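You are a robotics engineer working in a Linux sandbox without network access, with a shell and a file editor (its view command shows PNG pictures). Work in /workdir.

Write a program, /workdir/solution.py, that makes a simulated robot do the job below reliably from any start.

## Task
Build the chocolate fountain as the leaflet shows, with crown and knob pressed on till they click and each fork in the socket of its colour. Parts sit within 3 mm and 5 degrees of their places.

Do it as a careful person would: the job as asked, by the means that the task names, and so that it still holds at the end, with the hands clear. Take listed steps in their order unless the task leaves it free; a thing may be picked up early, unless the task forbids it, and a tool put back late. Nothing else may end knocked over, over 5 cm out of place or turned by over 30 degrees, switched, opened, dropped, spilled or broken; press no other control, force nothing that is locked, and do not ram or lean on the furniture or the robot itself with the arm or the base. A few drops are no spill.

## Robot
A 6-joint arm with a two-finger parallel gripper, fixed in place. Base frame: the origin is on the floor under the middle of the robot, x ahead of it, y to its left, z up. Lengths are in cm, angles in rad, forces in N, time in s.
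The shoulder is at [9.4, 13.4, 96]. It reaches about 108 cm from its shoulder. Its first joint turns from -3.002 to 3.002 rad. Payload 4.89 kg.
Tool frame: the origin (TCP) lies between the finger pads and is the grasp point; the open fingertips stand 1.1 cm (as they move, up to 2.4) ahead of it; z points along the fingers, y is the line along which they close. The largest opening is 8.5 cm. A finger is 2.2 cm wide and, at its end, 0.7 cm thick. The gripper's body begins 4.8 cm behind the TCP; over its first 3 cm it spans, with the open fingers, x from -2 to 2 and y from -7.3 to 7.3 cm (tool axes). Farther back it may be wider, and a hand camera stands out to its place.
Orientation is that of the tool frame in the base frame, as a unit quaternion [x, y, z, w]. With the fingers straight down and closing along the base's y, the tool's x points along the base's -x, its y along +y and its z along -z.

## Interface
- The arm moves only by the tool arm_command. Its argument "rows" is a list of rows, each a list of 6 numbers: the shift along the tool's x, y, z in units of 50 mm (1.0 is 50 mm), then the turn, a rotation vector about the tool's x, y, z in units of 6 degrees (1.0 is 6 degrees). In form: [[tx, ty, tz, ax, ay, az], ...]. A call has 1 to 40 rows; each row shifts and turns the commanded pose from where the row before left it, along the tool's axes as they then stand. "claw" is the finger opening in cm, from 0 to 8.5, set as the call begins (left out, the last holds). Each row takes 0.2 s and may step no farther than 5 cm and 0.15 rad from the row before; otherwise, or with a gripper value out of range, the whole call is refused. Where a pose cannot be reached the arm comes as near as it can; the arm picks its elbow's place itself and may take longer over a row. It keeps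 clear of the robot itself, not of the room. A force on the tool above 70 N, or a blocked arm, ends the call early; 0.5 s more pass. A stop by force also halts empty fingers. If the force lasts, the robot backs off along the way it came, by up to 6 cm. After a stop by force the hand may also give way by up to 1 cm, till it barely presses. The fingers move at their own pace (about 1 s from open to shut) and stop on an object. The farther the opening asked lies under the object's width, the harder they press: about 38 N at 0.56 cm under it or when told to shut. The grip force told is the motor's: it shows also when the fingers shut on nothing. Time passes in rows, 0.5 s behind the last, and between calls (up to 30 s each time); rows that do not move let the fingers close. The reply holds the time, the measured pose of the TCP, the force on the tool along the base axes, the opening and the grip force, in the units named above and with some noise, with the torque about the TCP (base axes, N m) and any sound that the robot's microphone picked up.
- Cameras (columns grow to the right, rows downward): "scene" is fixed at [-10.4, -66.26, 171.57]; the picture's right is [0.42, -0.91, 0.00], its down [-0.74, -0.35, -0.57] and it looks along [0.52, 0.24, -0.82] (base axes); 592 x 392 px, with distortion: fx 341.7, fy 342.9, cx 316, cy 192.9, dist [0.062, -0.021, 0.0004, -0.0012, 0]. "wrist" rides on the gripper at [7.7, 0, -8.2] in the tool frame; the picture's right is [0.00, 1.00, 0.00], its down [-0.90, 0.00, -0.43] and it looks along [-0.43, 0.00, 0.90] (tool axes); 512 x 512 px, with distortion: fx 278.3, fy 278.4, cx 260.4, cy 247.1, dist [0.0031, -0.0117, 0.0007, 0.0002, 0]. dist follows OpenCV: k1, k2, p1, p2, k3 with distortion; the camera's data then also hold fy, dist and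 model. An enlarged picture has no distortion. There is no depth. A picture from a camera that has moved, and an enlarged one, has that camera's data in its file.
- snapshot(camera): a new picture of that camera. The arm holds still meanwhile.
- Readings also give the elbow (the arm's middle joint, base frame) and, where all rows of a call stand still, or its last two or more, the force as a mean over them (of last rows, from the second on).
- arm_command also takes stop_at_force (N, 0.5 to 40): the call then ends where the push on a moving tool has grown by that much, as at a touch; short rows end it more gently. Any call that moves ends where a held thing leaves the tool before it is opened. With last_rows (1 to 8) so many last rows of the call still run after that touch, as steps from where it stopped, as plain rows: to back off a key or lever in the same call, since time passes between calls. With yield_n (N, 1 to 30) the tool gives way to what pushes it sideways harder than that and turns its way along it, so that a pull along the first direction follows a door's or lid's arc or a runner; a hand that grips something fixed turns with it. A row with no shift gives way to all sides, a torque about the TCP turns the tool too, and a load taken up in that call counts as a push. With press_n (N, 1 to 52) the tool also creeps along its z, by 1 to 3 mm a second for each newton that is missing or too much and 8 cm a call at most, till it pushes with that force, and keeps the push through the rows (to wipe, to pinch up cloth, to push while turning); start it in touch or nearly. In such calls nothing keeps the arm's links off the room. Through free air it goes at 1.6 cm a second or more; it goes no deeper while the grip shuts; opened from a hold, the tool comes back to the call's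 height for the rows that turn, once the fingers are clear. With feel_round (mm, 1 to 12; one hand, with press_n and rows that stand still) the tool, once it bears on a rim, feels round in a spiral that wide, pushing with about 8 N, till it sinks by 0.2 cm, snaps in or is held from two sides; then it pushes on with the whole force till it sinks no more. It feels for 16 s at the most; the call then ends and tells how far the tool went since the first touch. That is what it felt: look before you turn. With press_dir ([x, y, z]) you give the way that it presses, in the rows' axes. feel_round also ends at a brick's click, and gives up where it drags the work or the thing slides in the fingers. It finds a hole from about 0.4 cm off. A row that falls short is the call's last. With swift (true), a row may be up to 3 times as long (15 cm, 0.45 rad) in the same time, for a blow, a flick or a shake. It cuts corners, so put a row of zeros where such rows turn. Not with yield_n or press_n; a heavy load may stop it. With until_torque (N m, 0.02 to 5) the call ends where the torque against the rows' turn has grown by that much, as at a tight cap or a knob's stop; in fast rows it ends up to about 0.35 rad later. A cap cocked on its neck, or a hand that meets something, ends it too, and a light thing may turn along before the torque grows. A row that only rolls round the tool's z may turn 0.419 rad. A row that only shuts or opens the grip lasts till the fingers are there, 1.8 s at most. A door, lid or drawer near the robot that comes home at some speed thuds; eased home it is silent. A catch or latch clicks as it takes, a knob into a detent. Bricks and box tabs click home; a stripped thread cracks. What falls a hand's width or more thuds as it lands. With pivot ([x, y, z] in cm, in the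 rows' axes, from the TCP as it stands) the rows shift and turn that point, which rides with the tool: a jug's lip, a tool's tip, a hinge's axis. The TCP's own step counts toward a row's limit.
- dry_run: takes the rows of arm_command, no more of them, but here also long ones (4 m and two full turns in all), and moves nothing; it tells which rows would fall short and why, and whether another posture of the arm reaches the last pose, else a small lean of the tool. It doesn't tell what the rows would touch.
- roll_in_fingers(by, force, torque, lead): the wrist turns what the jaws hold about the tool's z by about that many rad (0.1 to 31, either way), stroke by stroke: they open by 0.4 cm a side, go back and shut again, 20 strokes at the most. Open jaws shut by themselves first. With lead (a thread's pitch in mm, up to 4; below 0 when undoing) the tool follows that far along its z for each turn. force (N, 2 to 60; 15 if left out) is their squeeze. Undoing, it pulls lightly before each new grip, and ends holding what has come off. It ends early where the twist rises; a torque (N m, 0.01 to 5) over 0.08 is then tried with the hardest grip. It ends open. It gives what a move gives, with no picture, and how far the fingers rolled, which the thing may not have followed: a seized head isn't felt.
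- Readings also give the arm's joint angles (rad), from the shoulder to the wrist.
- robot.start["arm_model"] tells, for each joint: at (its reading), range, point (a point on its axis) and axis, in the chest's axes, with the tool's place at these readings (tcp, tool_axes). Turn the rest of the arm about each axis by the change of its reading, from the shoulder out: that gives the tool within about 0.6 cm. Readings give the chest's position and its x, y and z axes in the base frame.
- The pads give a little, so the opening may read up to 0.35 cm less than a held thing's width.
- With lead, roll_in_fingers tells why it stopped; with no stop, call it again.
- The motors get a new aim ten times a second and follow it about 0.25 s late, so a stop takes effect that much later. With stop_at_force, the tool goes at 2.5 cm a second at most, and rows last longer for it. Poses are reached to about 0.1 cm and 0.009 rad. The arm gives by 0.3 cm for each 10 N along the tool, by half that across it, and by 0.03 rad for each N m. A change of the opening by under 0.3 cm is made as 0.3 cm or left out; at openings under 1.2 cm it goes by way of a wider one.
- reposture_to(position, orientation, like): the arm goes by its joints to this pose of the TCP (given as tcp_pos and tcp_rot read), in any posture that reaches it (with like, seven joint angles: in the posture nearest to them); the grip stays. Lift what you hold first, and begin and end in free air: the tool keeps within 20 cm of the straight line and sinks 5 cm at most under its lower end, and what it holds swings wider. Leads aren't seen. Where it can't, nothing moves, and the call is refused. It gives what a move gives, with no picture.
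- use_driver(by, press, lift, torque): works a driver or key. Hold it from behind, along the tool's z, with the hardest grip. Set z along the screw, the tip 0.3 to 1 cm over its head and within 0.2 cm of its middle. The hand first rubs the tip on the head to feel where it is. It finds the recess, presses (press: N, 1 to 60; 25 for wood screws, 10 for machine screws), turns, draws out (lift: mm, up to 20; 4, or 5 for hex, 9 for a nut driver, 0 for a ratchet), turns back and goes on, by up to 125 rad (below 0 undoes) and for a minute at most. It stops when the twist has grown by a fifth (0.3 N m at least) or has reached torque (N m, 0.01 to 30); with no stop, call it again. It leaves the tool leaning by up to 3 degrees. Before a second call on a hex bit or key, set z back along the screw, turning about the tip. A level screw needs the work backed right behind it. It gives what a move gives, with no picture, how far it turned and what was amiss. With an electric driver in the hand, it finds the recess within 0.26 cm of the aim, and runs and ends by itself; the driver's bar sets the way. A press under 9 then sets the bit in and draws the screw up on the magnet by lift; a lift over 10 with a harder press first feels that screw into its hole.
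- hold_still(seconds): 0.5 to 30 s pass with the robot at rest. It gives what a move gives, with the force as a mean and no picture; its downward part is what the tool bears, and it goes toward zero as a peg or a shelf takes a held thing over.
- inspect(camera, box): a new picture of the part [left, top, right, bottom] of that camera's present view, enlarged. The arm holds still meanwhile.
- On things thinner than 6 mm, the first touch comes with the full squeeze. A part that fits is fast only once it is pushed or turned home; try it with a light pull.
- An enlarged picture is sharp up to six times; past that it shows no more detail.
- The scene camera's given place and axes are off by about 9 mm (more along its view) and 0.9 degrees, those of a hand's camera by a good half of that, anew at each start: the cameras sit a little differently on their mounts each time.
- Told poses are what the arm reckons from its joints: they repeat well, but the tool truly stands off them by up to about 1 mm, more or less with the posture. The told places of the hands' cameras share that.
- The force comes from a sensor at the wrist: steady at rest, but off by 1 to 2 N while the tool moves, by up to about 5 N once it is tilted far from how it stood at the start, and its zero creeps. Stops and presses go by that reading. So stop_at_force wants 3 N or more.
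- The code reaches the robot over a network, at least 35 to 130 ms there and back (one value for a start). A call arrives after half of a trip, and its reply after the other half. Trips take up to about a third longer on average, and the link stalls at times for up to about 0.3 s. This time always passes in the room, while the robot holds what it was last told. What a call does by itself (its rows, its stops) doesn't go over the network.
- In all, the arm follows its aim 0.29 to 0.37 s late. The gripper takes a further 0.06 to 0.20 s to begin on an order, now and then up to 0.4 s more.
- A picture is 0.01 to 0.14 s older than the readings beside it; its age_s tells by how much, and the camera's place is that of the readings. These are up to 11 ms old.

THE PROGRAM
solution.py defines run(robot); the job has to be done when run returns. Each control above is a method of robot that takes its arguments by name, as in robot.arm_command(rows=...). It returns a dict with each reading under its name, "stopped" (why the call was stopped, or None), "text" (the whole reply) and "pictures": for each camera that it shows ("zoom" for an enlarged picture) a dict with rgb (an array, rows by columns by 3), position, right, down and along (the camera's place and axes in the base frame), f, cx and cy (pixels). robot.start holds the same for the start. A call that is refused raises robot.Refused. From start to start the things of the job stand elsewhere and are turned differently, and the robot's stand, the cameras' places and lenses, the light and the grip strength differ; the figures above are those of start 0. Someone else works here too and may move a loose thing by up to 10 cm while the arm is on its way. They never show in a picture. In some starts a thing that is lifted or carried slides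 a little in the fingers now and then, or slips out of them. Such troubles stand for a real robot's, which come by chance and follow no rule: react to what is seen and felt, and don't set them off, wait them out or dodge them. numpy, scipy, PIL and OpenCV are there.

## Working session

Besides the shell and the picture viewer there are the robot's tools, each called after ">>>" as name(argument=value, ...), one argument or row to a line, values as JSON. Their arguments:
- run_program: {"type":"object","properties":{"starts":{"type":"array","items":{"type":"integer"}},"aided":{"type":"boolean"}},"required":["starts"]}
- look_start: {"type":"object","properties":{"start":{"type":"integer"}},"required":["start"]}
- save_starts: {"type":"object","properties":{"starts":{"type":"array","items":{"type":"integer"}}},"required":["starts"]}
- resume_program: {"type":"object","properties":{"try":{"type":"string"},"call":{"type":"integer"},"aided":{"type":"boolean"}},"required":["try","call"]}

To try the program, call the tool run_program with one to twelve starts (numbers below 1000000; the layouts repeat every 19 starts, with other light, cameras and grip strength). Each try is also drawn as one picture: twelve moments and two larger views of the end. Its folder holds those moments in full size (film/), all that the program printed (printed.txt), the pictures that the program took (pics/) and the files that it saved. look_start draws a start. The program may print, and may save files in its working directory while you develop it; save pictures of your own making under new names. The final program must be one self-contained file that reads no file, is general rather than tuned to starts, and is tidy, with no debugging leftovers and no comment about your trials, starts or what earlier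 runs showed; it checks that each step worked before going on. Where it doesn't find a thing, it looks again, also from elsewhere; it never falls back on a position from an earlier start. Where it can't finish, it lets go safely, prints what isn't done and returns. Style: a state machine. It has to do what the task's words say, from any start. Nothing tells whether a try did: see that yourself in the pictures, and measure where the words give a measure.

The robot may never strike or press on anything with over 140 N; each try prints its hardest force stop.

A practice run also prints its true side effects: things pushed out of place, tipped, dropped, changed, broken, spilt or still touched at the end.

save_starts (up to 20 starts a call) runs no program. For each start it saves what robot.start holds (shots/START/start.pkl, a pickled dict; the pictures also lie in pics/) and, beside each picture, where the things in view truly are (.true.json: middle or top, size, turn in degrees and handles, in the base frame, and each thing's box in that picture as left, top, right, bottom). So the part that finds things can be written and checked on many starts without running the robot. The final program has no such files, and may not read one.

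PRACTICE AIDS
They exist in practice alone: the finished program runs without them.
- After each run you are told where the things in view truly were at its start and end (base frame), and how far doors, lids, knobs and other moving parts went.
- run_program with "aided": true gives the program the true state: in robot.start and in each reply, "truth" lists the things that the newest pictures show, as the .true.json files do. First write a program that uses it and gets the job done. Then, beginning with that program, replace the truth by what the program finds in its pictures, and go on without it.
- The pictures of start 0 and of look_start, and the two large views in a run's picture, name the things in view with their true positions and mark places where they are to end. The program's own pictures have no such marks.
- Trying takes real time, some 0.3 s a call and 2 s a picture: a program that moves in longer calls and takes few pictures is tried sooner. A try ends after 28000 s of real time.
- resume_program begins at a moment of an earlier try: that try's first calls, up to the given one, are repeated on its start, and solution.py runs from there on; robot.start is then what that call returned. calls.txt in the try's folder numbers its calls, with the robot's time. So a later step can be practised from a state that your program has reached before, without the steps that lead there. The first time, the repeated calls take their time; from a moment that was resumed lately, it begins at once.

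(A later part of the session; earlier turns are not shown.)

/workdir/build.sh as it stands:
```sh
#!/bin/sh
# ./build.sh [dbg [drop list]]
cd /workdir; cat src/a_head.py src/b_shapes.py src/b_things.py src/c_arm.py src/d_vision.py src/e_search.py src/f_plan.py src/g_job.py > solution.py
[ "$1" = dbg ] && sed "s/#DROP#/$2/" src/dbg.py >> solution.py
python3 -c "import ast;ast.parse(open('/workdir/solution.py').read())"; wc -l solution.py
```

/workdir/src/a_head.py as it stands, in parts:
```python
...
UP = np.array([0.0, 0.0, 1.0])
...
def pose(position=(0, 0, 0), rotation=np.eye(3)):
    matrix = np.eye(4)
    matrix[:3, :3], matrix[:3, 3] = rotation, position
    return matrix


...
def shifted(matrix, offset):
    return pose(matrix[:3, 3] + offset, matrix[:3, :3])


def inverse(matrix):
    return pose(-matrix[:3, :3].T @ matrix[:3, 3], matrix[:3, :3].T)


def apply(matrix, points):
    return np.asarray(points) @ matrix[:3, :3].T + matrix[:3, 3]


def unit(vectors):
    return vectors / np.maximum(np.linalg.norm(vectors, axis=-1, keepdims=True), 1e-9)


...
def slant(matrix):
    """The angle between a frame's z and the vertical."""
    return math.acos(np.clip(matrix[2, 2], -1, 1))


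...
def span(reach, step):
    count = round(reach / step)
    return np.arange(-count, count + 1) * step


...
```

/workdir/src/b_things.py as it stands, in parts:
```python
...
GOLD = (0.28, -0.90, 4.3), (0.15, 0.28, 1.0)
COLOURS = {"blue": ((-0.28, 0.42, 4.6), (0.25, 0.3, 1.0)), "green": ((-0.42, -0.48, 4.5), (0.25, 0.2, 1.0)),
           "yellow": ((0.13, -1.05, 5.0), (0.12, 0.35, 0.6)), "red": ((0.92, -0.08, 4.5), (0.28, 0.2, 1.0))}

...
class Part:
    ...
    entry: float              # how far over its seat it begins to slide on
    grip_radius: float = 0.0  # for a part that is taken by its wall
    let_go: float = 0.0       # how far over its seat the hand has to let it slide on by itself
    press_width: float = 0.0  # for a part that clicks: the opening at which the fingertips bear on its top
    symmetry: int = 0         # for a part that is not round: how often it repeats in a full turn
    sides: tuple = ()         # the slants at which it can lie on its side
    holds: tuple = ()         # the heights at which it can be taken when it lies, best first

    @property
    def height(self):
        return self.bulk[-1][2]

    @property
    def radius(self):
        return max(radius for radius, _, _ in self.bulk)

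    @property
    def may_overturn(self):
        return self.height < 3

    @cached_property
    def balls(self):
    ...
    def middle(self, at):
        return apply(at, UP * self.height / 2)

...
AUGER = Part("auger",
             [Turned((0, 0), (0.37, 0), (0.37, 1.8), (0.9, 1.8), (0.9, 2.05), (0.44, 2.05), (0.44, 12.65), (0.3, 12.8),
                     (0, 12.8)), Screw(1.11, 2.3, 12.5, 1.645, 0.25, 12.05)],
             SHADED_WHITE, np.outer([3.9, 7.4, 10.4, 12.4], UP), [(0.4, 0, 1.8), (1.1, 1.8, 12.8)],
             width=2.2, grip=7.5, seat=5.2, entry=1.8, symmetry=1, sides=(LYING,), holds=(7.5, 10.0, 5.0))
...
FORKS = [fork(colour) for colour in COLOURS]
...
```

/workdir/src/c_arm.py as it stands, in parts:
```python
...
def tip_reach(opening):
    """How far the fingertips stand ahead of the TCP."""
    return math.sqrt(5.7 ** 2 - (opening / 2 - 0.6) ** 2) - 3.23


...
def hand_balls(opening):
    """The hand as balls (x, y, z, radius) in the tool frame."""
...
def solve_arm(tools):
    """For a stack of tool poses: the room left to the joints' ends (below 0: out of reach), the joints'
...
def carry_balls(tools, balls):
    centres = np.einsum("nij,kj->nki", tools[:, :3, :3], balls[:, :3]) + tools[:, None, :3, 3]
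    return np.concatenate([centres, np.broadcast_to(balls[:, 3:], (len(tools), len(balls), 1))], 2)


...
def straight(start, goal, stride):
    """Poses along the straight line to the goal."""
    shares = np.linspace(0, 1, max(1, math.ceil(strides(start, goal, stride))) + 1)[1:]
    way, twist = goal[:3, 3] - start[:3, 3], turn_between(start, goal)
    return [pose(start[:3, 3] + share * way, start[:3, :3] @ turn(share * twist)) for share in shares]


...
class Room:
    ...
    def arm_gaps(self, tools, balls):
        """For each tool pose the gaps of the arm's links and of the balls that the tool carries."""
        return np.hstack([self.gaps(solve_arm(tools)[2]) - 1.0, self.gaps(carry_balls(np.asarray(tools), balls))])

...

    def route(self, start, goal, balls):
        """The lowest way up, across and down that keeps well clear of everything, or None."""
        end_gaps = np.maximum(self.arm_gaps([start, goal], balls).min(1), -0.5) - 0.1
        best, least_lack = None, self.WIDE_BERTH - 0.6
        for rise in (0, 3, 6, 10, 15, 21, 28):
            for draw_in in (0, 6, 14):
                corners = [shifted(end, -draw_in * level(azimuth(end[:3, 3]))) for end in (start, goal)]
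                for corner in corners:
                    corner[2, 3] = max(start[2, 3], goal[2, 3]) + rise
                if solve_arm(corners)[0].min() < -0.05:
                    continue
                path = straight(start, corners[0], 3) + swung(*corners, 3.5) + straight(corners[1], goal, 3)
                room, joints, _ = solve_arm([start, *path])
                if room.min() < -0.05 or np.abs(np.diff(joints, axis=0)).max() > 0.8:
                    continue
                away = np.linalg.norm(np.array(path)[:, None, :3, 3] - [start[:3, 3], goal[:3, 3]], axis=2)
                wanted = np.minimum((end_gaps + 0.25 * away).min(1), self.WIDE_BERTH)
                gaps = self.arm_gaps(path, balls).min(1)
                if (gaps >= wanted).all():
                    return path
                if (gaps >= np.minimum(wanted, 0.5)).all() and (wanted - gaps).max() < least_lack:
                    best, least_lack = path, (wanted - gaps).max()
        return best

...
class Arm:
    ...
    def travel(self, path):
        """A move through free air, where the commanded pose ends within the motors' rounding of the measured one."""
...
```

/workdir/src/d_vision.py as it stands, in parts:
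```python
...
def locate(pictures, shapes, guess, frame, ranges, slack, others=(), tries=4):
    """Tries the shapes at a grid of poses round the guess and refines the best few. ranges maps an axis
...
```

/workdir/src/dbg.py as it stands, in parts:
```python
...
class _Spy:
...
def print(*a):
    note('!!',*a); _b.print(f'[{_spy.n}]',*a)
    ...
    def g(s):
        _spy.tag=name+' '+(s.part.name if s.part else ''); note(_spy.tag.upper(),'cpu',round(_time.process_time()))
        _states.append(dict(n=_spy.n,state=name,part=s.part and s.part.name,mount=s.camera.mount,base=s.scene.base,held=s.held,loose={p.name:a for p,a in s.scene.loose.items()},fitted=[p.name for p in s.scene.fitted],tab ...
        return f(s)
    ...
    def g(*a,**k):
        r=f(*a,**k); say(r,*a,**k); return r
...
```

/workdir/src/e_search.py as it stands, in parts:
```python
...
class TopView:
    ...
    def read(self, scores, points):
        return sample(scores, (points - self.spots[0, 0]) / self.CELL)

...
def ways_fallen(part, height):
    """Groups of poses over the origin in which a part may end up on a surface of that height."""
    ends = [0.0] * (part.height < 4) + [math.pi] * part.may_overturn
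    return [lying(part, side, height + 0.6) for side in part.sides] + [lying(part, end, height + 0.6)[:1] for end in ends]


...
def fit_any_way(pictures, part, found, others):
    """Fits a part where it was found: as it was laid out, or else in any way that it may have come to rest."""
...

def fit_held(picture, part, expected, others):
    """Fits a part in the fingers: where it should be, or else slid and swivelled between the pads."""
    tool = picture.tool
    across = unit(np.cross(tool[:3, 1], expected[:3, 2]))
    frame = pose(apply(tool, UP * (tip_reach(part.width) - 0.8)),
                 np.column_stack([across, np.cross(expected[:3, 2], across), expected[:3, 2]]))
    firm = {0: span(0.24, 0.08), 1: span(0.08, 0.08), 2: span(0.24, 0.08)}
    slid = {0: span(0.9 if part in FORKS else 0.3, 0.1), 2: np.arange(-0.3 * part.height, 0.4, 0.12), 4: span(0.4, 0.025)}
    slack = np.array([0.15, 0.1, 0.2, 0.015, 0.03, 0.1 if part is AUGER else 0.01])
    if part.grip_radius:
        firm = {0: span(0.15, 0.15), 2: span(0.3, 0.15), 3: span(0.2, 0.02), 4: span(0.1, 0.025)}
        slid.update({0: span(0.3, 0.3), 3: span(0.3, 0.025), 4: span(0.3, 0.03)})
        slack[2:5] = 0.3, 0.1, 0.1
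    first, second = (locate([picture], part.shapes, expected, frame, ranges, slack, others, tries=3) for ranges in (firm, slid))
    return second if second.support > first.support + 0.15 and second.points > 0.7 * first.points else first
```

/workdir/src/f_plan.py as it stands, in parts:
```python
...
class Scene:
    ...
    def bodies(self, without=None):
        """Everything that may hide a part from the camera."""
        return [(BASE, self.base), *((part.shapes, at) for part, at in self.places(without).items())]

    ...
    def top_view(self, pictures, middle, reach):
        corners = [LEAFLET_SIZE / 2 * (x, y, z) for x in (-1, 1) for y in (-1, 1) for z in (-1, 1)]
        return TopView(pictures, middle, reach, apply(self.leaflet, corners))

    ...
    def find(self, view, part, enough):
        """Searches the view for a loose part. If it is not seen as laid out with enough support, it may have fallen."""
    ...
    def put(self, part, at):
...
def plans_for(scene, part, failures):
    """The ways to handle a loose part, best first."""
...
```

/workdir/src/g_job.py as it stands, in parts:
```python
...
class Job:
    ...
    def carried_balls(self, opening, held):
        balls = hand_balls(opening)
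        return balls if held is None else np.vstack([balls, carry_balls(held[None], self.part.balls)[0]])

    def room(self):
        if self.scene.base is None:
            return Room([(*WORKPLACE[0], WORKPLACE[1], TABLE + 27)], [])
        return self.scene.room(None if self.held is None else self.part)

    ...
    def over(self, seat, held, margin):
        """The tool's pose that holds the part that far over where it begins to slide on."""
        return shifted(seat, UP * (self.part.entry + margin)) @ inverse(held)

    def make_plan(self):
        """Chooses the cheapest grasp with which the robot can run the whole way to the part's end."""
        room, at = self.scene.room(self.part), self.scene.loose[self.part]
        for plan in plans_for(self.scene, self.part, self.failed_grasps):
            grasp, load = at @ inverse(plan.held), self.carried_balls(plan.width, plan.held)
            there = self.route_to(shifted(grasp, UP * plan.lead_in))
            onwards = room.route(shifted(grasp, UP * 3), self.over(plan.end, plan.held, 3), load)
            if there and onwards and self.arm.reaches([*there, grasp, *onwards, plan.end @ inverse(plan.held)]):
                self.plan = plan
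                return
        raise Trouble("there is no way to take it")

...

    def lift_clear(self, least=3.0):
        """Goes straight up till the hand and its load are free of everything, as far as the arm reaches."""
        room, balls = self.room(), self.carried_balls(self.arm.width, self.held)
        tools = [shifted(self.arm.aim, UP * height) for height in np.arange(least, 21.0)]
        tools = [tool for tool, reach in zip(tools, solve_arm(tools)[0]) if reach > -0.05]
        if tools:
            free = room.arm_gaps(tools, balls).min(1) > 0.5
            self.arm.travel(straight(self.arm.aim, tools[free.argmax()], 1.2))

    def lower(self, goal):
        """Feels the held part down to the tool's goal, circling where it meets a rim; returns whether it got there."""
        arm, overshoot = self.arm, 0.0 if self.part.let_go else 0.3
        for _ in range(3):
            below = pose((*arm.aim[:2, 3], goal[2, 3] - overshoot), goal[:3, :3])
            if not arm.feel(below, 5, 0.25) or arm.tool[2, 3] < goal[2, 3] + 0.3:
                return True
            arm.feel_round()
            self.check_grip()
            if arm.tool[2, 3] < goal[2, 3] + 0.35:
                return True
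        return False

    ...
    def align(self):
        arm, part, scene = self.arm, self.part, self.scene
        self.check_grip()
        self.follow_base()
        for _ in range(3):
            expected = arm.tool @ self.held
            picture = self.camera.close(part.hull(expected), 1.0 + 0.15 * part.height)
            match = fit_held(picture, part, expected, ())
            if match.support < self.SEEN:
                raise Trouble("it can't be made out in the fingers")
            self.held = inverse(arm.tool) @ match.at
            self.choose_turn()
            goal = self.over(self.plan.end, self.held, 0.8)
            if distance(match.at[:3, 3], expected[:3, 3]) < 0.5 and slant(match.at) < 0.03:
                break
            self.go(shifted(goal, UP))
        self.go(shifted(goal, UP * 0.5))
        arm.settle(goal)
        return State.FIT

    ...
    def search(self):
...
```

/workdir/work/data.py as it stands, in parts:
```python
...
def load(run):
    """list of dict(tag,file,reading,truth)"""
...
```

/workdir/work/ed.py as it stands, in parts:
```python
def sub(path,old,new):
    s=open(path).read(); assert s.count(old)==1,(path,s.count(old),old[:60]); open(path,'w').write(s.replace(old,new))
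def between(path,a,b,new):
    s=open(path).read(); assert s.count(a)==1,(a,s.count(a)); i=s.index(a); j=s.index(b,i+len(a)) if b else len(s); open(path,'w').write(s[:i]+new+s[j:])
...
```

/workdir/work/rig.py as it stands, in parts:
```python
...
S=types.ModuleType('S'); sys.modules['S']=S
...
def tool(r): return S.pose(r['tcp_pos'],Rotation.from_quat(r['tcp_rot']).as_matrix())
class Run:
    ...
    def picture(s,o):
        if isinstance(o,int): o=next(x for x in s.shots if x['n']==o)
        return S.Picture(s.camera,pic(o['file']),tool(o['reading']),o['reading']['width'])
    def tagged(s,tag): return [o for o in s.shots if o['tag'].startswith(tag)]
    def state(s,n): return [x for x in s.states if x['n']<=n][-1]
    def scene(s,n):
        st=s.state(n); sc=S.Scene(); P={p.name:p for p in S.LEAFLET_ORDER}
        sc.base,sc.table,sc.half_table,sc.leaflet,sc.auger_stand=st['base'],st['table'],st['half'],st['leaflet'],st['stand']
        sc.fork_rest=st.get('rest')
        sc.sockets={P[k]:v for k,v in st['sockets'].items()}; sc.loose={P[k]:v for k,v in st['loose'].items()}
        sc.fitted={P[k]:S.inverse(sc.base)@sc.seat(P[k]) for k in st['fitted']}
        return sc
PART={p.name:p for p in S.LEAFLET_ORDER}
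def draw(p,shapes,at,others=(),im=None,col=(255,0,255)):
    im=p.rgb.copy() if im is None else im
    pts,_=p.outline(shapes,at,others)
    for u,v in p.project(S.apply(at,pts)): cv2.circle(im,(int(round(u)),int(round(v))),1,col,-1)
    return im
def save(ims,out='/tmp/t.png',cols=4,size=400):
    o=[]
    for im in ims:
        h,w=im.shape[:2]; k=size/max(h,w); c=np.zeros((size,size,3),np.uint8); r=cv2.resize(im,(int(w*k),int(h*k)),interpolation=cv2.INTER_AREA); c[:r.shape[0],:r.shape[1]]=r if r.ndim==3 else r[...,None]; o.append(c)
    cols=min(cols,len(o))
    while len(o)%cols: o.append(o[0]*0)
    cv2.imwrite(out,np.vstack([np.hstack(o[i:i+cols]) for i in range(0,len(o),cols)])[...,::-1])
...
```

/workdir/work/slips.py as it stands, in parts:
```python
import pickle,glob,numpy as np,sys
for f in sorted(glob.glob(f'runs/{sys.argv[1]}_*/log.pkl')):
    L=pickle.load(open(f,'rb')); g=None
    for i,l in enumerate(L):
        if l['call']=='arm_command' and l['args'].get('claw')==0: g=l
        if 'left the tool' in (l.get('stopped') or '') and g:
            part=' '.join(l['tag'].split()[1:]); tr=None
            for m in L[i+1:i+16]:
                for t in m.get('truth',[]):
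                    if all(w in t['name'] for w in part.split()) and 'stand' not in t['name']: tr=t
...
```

```bash
cd /workdir && grep -n -B12 -A22 "green fork, verify" runs/025_start74/log.txt | cut -c1-170; python3 work/slips.py 2>/dev/null | tail -22 | cut -c1-150
```

```text
263-[382 690s]    look green fork 0.84 119 [86.24, -40.86, 74.62] 89.9 err [0.04, 0.04, 0.02] tilt 90
264-[387 697s] CARRY GREEN FORK cpu 137
265-[389 706s] ALIGN GREEN FORK cpu 137
266-[391 706s]    held green fork 0.82 95 [61.97, -56.32, 88.7] 17.1 err [0.67, 0.78, 0.5] tilt 4
267-[391 706s]      moved [0.71, 0.88, 0.35]
268-[394 709s]    held green fork 0.78 95 [61.31, -57.16, 87.05] 0.7 err [0.71, 0.84, -0.05] tilt 13
269-[394 709s]      moved [0.02, -0.02, -0.13]
270-[397 711s] FIT GREEN FORK cpu 137
271-[398 716s]    lowered True [-0.14, 0.02, -0.27] 1.28
272-[400 719s] VERIFY GREEN FORK cpu 137
273-[402 721s]    seated green fork 0.25 95 [61.39, -57.18, 81.7] 0.9 err [6.59, 13.52, 7.0] tilt 90
274-[402 721s]      off [0.09, 0.06, -0.0]
275:[402 721s] !! green fork, verify: it is not seen on its seat
276-[402 721s] RECOVER GREEN FORK cpu 137
277-[405 726s] SEARCH GREEN FORK cpu 137
278-[415 742s]    search green fork 0.75 385 [54.37, -70.36, 76.0] 90.0 err [-0.43, 0.34, 1.3] tilt 90
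279-[415 742s]    search fallen green fork 0.86 386 [54.72, -70.66, 74.77] 89.0 err [-0.08, 0.04, 0.07] tilt 90
280-[415 742s]    search fallen green fork 0.0 0 
281-[415 742s]    search fallen green fork 0.0 0 
282-[415 742s]    seated green fork 0.22 223 [61.29, -57.19, 81.86] 0.7 err [6.49, 13.51, 7.16] tilt 90
283-[415 742s]      off [-0.01, 0.05, 0.16]
284-[415 742s]    stuck green fork 0.0 295 [61.11, -57.14, 82.28] 1.1 err [6.31, 13.56, 7.58] tilt 90
285-[415 742s] EXAMINE GREEN FORK cpu 142
286-[427 762s]    examined green fork 0.82 530 [54.81, -70.71, 74.75] 90.1 err [0.01, -0.01, 0.05] tilt 90
287-[427 762s] APPROACH GREEN FORK cpu 144
288-[428 762s]    plan True 37.63 tilt 9 roll [0.99, 0.32] spin 120
289-[431 770s]    look green fork 0.78 125 [54.88, -70.65, 74.75] 90.1 err [0.08, 0.05, 0.05] tilt 90
290-[431 770s] GRASP GREEN FORK cpu 144
291-[432 770s]    plan True 37.89 tilt 9 roll [0.99, 0.32] spin 120
292-[435 774s]    look green fork 0.78 125 [54.91, -70.53, 74.75] 90.1 err [0.11, 0.17, 0.05] tilt 90
293-[438 778s] CARRY GREEN FORK cpu 145
294-[440 786s] ALIGN GREEN FORK cpu 145
295-[442 786s]    held green fork 0.74 123 [61.49, -57.07, 88.01] 0.8 err [0.09, 0.13, 0.01] tilt 0
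296-[442 786s]      moved [0.14, 0.18, -0.25]
297-[445 789s] FIT GREEN FORK cpu 145
```

```bash
cd /workdir && sed -n 238,264p runs/025_start74/log.txt | cut -c1-150; cat > work/t1.py <<'E'
import sys; sys.path.insert(0,'work')
from rig import *
R=Run('025_start74'); part=PART['green fork']; ims=[]
for n in (391,442):
    o=next(x for x in R.shots if x['n']==n)
    p=R.picture(o); st=R.state(n); exp=p.tool@st['held']
    m=S.fit_held(p,part,exp,())
    ims+= [p.rgb, draw(p,part.shapes,exp), draw(p,part.shapes,m.at)]
    print(m.support,m.points,math.degrees(S.slant(m.at)), np.round(st['held'],2))
save(ims,cols=3,size=460)
E
python3 work/t1.py
```

```text
[335 616s]    seated blue fork 0.99 94 [64.15, -53.0, 81.72] 0.3 err [-0.05, -0.0, 0.02] tilt 0
[335 616s]      off [0.03, 0.0, 0.02]
[335 616s] CHOOSE BLUE FORK cpu 126
[335 616s] APPROACH GREEN FORK cpu 126
[336 616s]    plan True 17.44 tilt 34 roll [0.4, 0.75] spin 130
[339 624s]    look green fork 0.95 123 [67.4, -13.42, 76.0] 90.0 err [-0.0, -0.02, 0.0] tilt 90
[339 624s] GRASP GREEN FORK cpu 127
[340 624s]    plan True 17.97 tilt 34 roll [0.4, 0.75] spin 130
[343 628s]    look green fork 0.96 119 [67.4, -13.43, 76.0] 90.0 err [-0.0, -0.03, 0.0] tilt 90
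[347 634s] CARRY GREEN FORK cpu 128
[349 640s]     stop stopped in row 17: the held thing left the tool; the command [69.98, -39.4, 97.23] [0.3, 0.3, 0.7] 0.0 thud, thud
[349 640s] !! green fork, carry: it slipped out of the fingers
[349 640s] RECOVER GREEN FORK cpu 128
[352 645s] SEARCH GREEN FORK cpu 128
[362 656s]    search green fork 0.68 399 [85.24, -40.69, 76.0] 90.0 err [-0.96, 0.21, 1.4] tilt 90
[362 656s]    search fallen green fork 0.84 386 [86.14, -40.95, 74.75] 89.0 err [-0.06, -0.05, 0.15] tilt 90
[362 656s]    search fallen green fork 0.0 0 
[362 656s]    search fallen green fork 0.0 0 
[362 656s] EXAMINE GREEN FORK cpu 132
[374 677s]    examined green fork 0.84 532 [86.24, -40.94, 74.62] 89.9 err [0.04, -0.04, 0.02] tilt 90
[374 677s] APPROACH GREEN FORK cpu 134
[375 677s]    plan True 10.63 tilt 34 roll [1.28, 0.75] spin 130
[378 685s]    look green fork 0.81 123 [86.21, -40.94, 74.62] 89.9 err [0.01, -0.04, 0.02] tilt 90
[378 685s] GRASP GREEN FORK cpu 135
[379 685s]    plan True 10.4 tilt 34 roll [1.28, 0.75] spin 130
[382 690s]    look green fork 0.84 119 [86.24, -40.86, 74.62] 89.9 err [0.04, 0.04, 0.02] tilt 90
[387 697s] CARRY GREEN FORK cpu 137
0.8210526315789474 95 17.133340023695204 [[ 0.57 -0.    0.82 -4.98]
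 [-0.   -1.   -0.    0.01]
 [ 0.82 -0.   -0.57  6.25]
 [ 0.    0.    0.    1.  ]]
0.7398373983739838 123 0.7897706112636136 [[ 0.15 -0.    0.99 -7.01]
 [-0.   -1.   -0.    0.  ]
 [ 0.99 -0.   -0.15  3.13]
 [ 0.    0.    0.    1.  ]]
```

View /tmp/t.png

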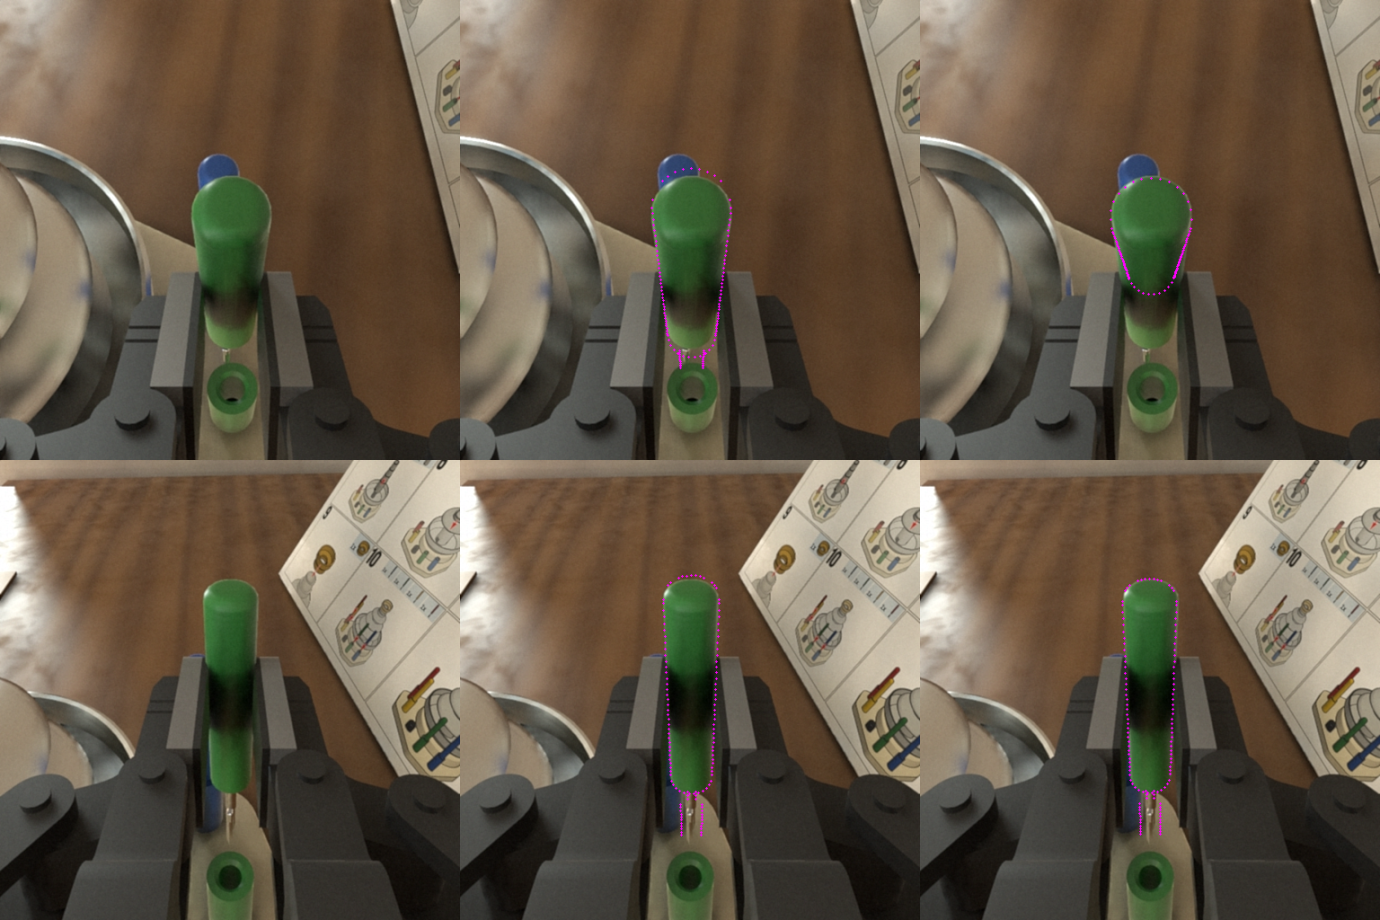

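```bash
cd /workdir && cat > work/t2.py <<'E'
import re,glob,numpy as np,collections
n=collections.Counter()
for f in sorted(glob.glob('runs/0*/log.txt')):
    L=open(f).read().split('\n')
    for a,b in zip(L,L[1:]):
        m=re.search(r'held (.*?) ([\d.]+) (\d+) \[.*?\] ([\d.]+) err (\[.*?\]) tilt (\d+)',a)
        if m and 'moved' in b:
            e=np.array(eval(m[5])); mv=np.array(eval(b[b.rindex('['):])); n[m[1]]+=1
            if np.abs(e[:2]).max()>0.33 or abs(e[2])>0.4 or np.abs(mv).max()>0.5 or abs(float(m[4])-int(m[6]))>2.5 or int(m[6])>2 and 'basin' not in a: print(f[5:16],a[:8],m[1],m[2],m[3],'slant',m[4],'true',m[6],'err',e,'moved',mv)
print(n)
E
python3 work/t2.py; python3 - <<'E'
import pickle
L=pickle.load(open('/workdir/runs/025_start74/log.pkl','rb'))
l=next(x for x in L if x['n']==391)
print([t for t in l['truth'] if 'green' in t['name']])
E
```

```text
016_start24 [97 170s basin 0.83 146 slant 3.8 true 4 err [-0.18  0.03 -0.1 ] moved [ 0.04  0.   -0.56]
016_start38 [79 133s basin 0.87 152 slant 4.1 true 4 err [-0.14  0.01 -0.13] moved [-0.    0.03 -0.63]
018_start39 [47 97s] knob 0.93 69 slant 5.4 true 0 err [-0.03 -0.02 -0.06] moved [-0.02 -0.07 -0.06]
018_start39 [50 99s] knob 0.94 70 slant 0.5 true 6 err [-0.02 -0.05 -0.06] moved [-0.   -0.   -0.01]
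018_start39 [82 151s basin 0.93 161 slant 4.0 true 4 err [-0.07 -0.07 -0.09] moved [ 0.07  0.03 -0.59]
018_start40 [107 188 basin 0.89 158 slant 4.0 true 4 err [-0.16 -0.01 -0.21] moved [-0.16  0.19 -0.63]
018_start40 [253 422 crown 0.92 238 slant 0.2 true 0 err [-0.1   0.13 -0.04] moved [ 0.02 -0.04 -0.65]
018_start44 [78 161s basin 0.9 158 slant 3.9 true 4 err [-0.26  0.06 -0.18] moved [ 0.08 -0.02 -0.58]
018_start46 [46 97s] knob 0.97 74 slant 12.8 true 0 err [-0.07  0.33  0.2 ] moved [-0.05  0.24  0.24]
018_start46 [49 100s knob 0.96 74 slant 0.1 true 13 err [-0.07  0.31  0.29] moved [-0.    0.01  0.01]
018_start46 [63 127s knob 0.96 74 slant 0.2 true 12 err [-0.07  0.32  0.35] moved [0.01 0.03 0.08]
018_start46 [68 133s knob 0.92 74 slant 0.2 true 12 err [-0.06  0.25  0.32] moved [-0.   -0.05 -0.1 ]
018_start47 [79 156s basin 0.88 169 slant 4.3 true 4 err [-0.15 -0.11 -0.11] moved [-0.02 -0.04 -0.63]
018_start50 [46 99s] knob 0.96 68 slant 5.4 true 0 err [-0.12 -0.13  0.04] moved [-0.08  0.06  0.12]
018_start50 [49 101s knob 0.95 66 slant 0.6 true 6 err [-0.13 -0.17  0.05] moved [-0.02 -0.09 -0.1 ]
019_start52 [146 258 knob 0.66 67 slant 0.5 true 88 err [-0.72 -0.1  -0.6 ] moved [-0.26 -0.06 -0.3 ]
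021_start48 [156 300 basin 0.88 136 slant 3.4 true 4 err [-0.05 -0.18 -0.09] moved [ 0.05  0.1  -0.6 ]
021_start54 [89 150s knob 0.94 81 slant 0.2 true 3 err [-0.05  0.13 -0.38] moved [-0.07  0.09 -0.24]
021_start55 [230 347 knob 0.92 66 slant 0.6 true 5 err [-0.31 -0.16  0.05] moved [-0.02 -0.03 -0.14]
021_start55 [336 513 basin 0.84 147 slant 4.2 true 4 err [-0.18 -0.21 -0.01] moved [-0.09  0.15 -0.56]
022_start56 [78 149s basin 0.9 155 slant 2.8 true 3 err [-0.14  0.01 -0.18] moved [ 0.06  0.01 -0.51]
023_start57 [111 191 basin 0.83 137 slant 4.1 true 4 err [-0.03 -0.06 -0.1 ] moved [ 0.11  0.05 -0.54]
025_start72 [78 145s basin 0.89 156 slant 4.4 true 4 err [-0.07  0.01 -0.07] moved [ 0.02  0.14 -0.64]
025_start74 [78 139s basin 0.86 147 slant 4.1 true 4 err [-0.09  0.02 -0.09] moved [ 0.01  0.12 -0.56]
025_start74 [391 706 green fork 0.82 95 slant 17.1 true 4 err [0.67 0.78 0.5 ] moved [0.71 0.88 0.35]
025_start74 [394 709 green fork 0.78 95 slant 0.7 true 13 err [ 0.71  0.84 -0.05] moved [ 0.02 -0.02 -0.13]
025_start75 [368 636 red fork 0.87 109 slant 0.7 true 0 err [-0.04 -0.01  0.47] moved [-0.    0.1   0.27]
025_start78 [79 142s basin 0.86 153 slant 2.8 true 3 err [-0.11  0.01 -0.17] moved [-0.13  0.12 -0.53]
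025_start80 [128 215 column 0.77 375 slant 0.9 true 0 err [-0.   -0.01 -0.11] moved [ 0.03 -0.05 -3.14]
Counter({'basin': 84, 'knob': 49, 'auger': 42, 'large tier': 36, 'column': 35, 'medium tier': 33, 'small tier': 32, 'crown': 32, 'green fork': 32, 'blue fork': 31, 'yellow fork': 30, 'red fork': 28})
[{'name': 'green dipping fork', 'centre': [61.3, -57.1, 88.2], 'size': [1.3, 1.3, 10.6], 'yaw': 24.0, 'tilt': 4, 'foot_top_z': [82.9, 93.6]}]
```

```bash
cd /workdir && cat work/ed.py && python3 - <<'E'
import sys; sys.path.insert(0,'work')
from ed import *
sub(T,'''COLOURS = {"blue": ((-0.28, 0.42, 4.6), (0.25, 0.3, 1.0)), "green": ((-0.42, -0.48, 4.5), (0.25, 0.2, 1.0)),
           "yellow": ((0.13, -1.05, 5.0), (0.12, 0.35, 0.6)), "red": ((0.92, -0.08, 4.5), (0.28, 0.2, 1.0))}''',
'''COLOURS = {"blue": ((-0.36, 0.46, 4.6), (0.27, 0.3, 1.0)), "green": ((-0.5, -0.54, 4.45), (0.27, 0.23, 1.0)),
           "yellow": ((0.16, -1.22, 4.85), (0.13, 0.42, 0.7)), "red": ((1.08, -0.12, 4.4), (0.35, 0.2, 1.0))}''')
sub(E,'''    """Fits a part in the fingers: where it should be, or else slid and swivelled between the pads."""''','''    """Fits a part in the fingers: where it should be or, if that fits clearly better, ever farther slid and swivelled."""''')
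sub(E,'''    slid = {0: span(0.9''','''    eased = {0: span(0.4, 0.1), 2: span(0.6, 0.12), 4: span(0.1, 0.025)}
    slid = {0: span(0.9''')
sub(E,'''    first, second = (locate([picture], part.shapes, expected, frame, ranges, slack, others, tries=3) for ranges in (firm, slid))
    return second if second.support > first.support + 0.15 and second.points > 0.7 * first.points else first''',
'''    best, *moved = (locate([picture], part.shapes, expected, frame, ranges, slack, tries=3) for ranges in (firm, eased, slid))
    for match in moved:
        if match.support > best.support + 0.15 and match.points > 0.7 * best.points:
            best = match
    return best''')
sub(E,"def fit_held(picture, part, expected, others):","def fit_held(picture, part, expected):")
sub(G,"fit_held(picture, part, expected, ())","fit_held(picture, part, expected)")
E
cat > work/t1.py <<'E'
import sys; sys.path.insert(0,'work')
from rig import *
loc=S.locate; got=[]
def spy(*a,**k):
    m=loc(*a,**k); got.append(m); return m
S.locate=spy
for run in sorted(glob.glob('runs/02[35]_*')):
    R=Run(run)
    for st in R.states:
        if st['state']!='align' or 'fork' not in st['part']: continue
        o=[x for x in R.shots if x['n']>st['n']][1]; part=PART[st['part']]
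        p=R.picture(o); exp=p.tool@st['held']; got.clear()
        m=S.fit_held(p,part,exp); t=next(t for n,t in o['truth'].items() if n.replace('dipping ','')==part.name)
        e=part.middle(m.at)-t['centre']
        if m is not got[0] or np.abs(e).max()>0.25 or m.support<0.75: print(run[5:],o['n'],[(round(g.support,2),round(math.degrees(S.slant(g.at)))) for g in got],np.round(e,2),t['tilt'])
E
python3 work/t1.py
```

```text
def sub(path,old,new):
    s=open(path).read(); assert s.count(old)==1,(path,s.count(old),old[:60]); open(path,'w').write(s.replace(old,new))
def between(path,a,b,new):
    s=open(path).read(); assert s.count(a)==1,(a,s.count(a)); i=s.index(a); j=s.index(b,i+len(a)) if b else len(s); open(path,'w').write(s[:i]+new+s[j:])
A,B,T,C,D,E,F,G=[f'/workdir/src/{n}.py' for n in 'a_head b_shapes b_things c_arm d_vision e_search f_plan g_job'.split()]
023_start54 535 [(0.72, 1), (0.77, 6), (0.35, 20)] [-0.12  0.02  0.04] 1
023_start54 627 [(0.78, 0), (0.85, 4), (0.47, 4)] [-0.12  0.06  0.29] 0
025_start74 391 [(0.67, 1), (0.79, 5), (0.82, 17)] [0.67 0.78 0.5 ] 4
025_start74 442 [(0.74, 1), (0.75, 2), (0.74, 3)] [0.09 0.13 0.01] 0
025_start75 296 [(0.86, 1), (0.86, 1), (0.84, 1)] [-0.05 -0.03  0.38] 0
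025_start75 321 [(0.83, 1), (0.88, 1), (0.88, 1)] [-0.02 -0.12  0.32] 1
025_start75 344 [(0.85, 1), (0.83, 1), (0.85, 1)] [-0.06 -0.04  0.28] 1
025_start75 368 [(0.87, 1), (0.86, 1), (0.86, 1)] [-0.04 -0.01  0.47] 0
025_start79 286 [(0.84, 0), (0.78, 6), (0.78, 2)] [ 0.12 -0.27  0.03] 0
```

```bash
cd /workdir && python3 - <<'E'
import sys; sys.path.insert(0,'work')
from ed import *
between(E,'def fit_held(','',
'''def fit_held(picture, part, expected):
    """Fits a part in the fingers. The farther a fit has it slid or swivelled between the pads, the better it has to be."""
    tool = picture.tool
    across = unit(np.cross(tool[:3, 1], expected[:3, 2]))
    frame = pose(apply(tool, UP * (tip_reach(part.width) - 0.8)),
                 np.column_stack([across, np.cross(expected[:3, 2], across), expected[:3, 2]]))
    firm = {0: span(0.24, 0.08), 1: span(0.08, 0.08), 2: span(0.24, 0.08)}
    eased = {0: span(0.4, 0.1), 2: span(0.6, 0.12), 4: span(0.1, 0.025)}
    slid = {0: span(0.9 if part in FORKS else 0.3, 0.1), 2: np.arange(-0.3 * part.height, 0.4, 0.12),
            4: span(0.4, 0.025)}
    slack = np.array([0.15, 0.1, 0.2, 0.015, 0.03, 0.1 if part is AUGER else 0.01])
    if part.grip_radius:
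        firm = {0: span(0.15, 0.15), 2: span(0.3, 0.15), 3: span(0.2, 0.02), 4: span(0.1, 0.025)}
        slid.update({0: span(0.3, 0.3), 3: span(0.3, 0.025), 4: span(0.3, 0.03)})
        slack[2:5] = 0.3, 0.1, 0.1
    fits = [locate([picture], part.shapes, expected, frame, ranges, slack, tries=3) for ranges in (firm, eased, slid)]
    merits = [(fit.support - doubt - 0.3 * slant(inverse(expected) @ fit.at)) * (fit.points > 0.7 * fits[0].points)
              for fit, doubt in zip(fits, (0.0, 0.09, 0.14))]
    return fits[np.argmax(merits)]
''')
# standing on the base
sub(T,'''    @property
    def may_overturn(self):''','''    @property
    def may_stand(self):
        return self.bulk[0][0] > 1

    @property
    def may_overturn(self):''')
sub(E,"ends = [0.0] * (part.height < 4) + [math.pi] * part.may_overturn","ends = [0.0] * part.may_stand + [math.pi] * part.may_overturn")
sub(C,'''    def route(self, start, goal, balls):''','''    def clear_above(self, tool, balls, least):
        """The lowest pose straight over the tool at which the hand and its load are free of everything."""
        tools = [shifted(tool, UP * height) for height in np.arange(least, 21.0)]
        tools = [above for above, room in zip(tools, solve_arm(tools)[0]) if room > -0.05] or [tool]
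        return tools[np.argmax(self.arm_gaps(tools, balls).min(1) > 0.7)]

    def route(self, start, goal, balls):''')
between(G,'    def lift_clear(self','    def lower(','''    def lift_clear(self, least=3.0):
        above = self.room().clear_above(self.arm.aim, self.carried_balls(self.arm.width, self.held), least)
        self.arm.travel(straight(self.arm.aim, above, 1.2))

''')
sub(G,"room.route(shifted(grasp, UP * 3), self.over(plan.end, plan.held, 3), load)","room.route(room.clear_above(grasp, load, 3), self.over(plan.end, plan.held, 3), load)")
E
cat > work/t1.py <<'E'
import sys; sys.path.insert(0,'work')
from rig import *
import time
R=Run('025_start72'); part=S.COLUMN
sc=R.scene(130); last=part.middle(sc.loose[part]); del sc.loose[part]
ps=[R.picture(o) for o in R.tagged('search column')[:3]]
t=time.time(); m=sc.find(sc.top_view(ps,last,24),part,0.85); print(m.support,m.points,part.middle(m.at),S.slant(m.at),time.time()-t)
ps=[R.picture(o) for o in R.tagged('examine column')[:4]]
m=S.fit_any_way(ps,part,m.at,sc.bodies(part)); print(m.support,m.points,part.middle(m.at),S.slant(m.at))
sc.put(part,m.at); room=sc.room(part)
for plan in list(S.plans_for(sc,part,[]))[:5]:
    g=m.at@S.inverse(plan.held); load=np.vstack([S.hand_balls(plan.width),S.carry_balls(plan.held[None],part.balls)[0]])
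    up=room.clear_above(g,load,3)
    print(plan.cost,math.degrees(math.pi-S.slant(g)),up[2,3]-g[2,3],room.route(up,S.shifted(plan.end,S.UP*(part.entry+3))@S.inverse(plan.held),load) is not None)
save([draw(p,part.shapes,m.at,sc.bodies(part)) for p in ps],size=330)
E
python3 work/t1.py
```

```text
0.7269503546099291 1128 [ 45.59107156 -45.45467351  85.89301537] 0.005408496303973321 29.285797595977783
0.8158844765342961 1108 [ 45.66215477 -45.43317377  86.10784259] 0.007465781301049155
14.30076707168851 0.42775775931866283 13.0 True
14.785377197723456 0.42775775931779775 13.0 True
15.433783713870245 0.42775775931866283 13.0 True
15.832574748920008 0.42775775931779775 13.0 True
16.979445595592498 0.42775775931779775 13.0 True
```

View /tmp/t.png

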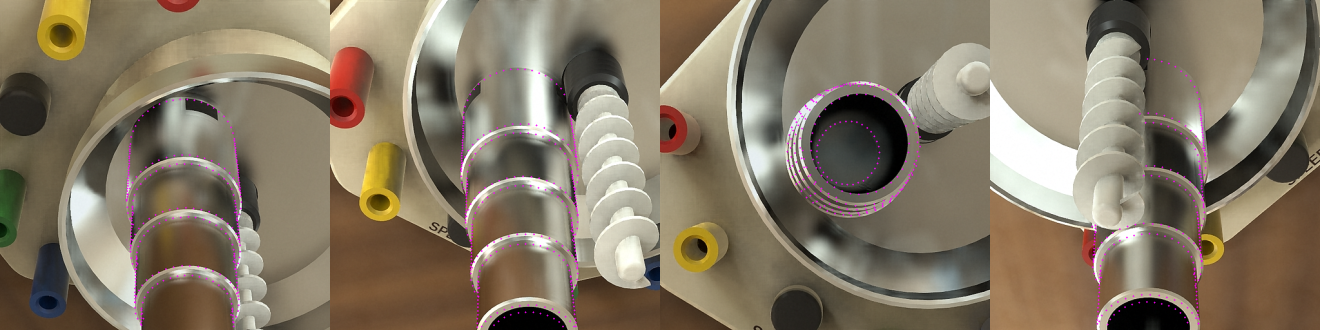

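```bash
cd /workdir && ./build.sh dbg
```

```text
1860 solution.py
```

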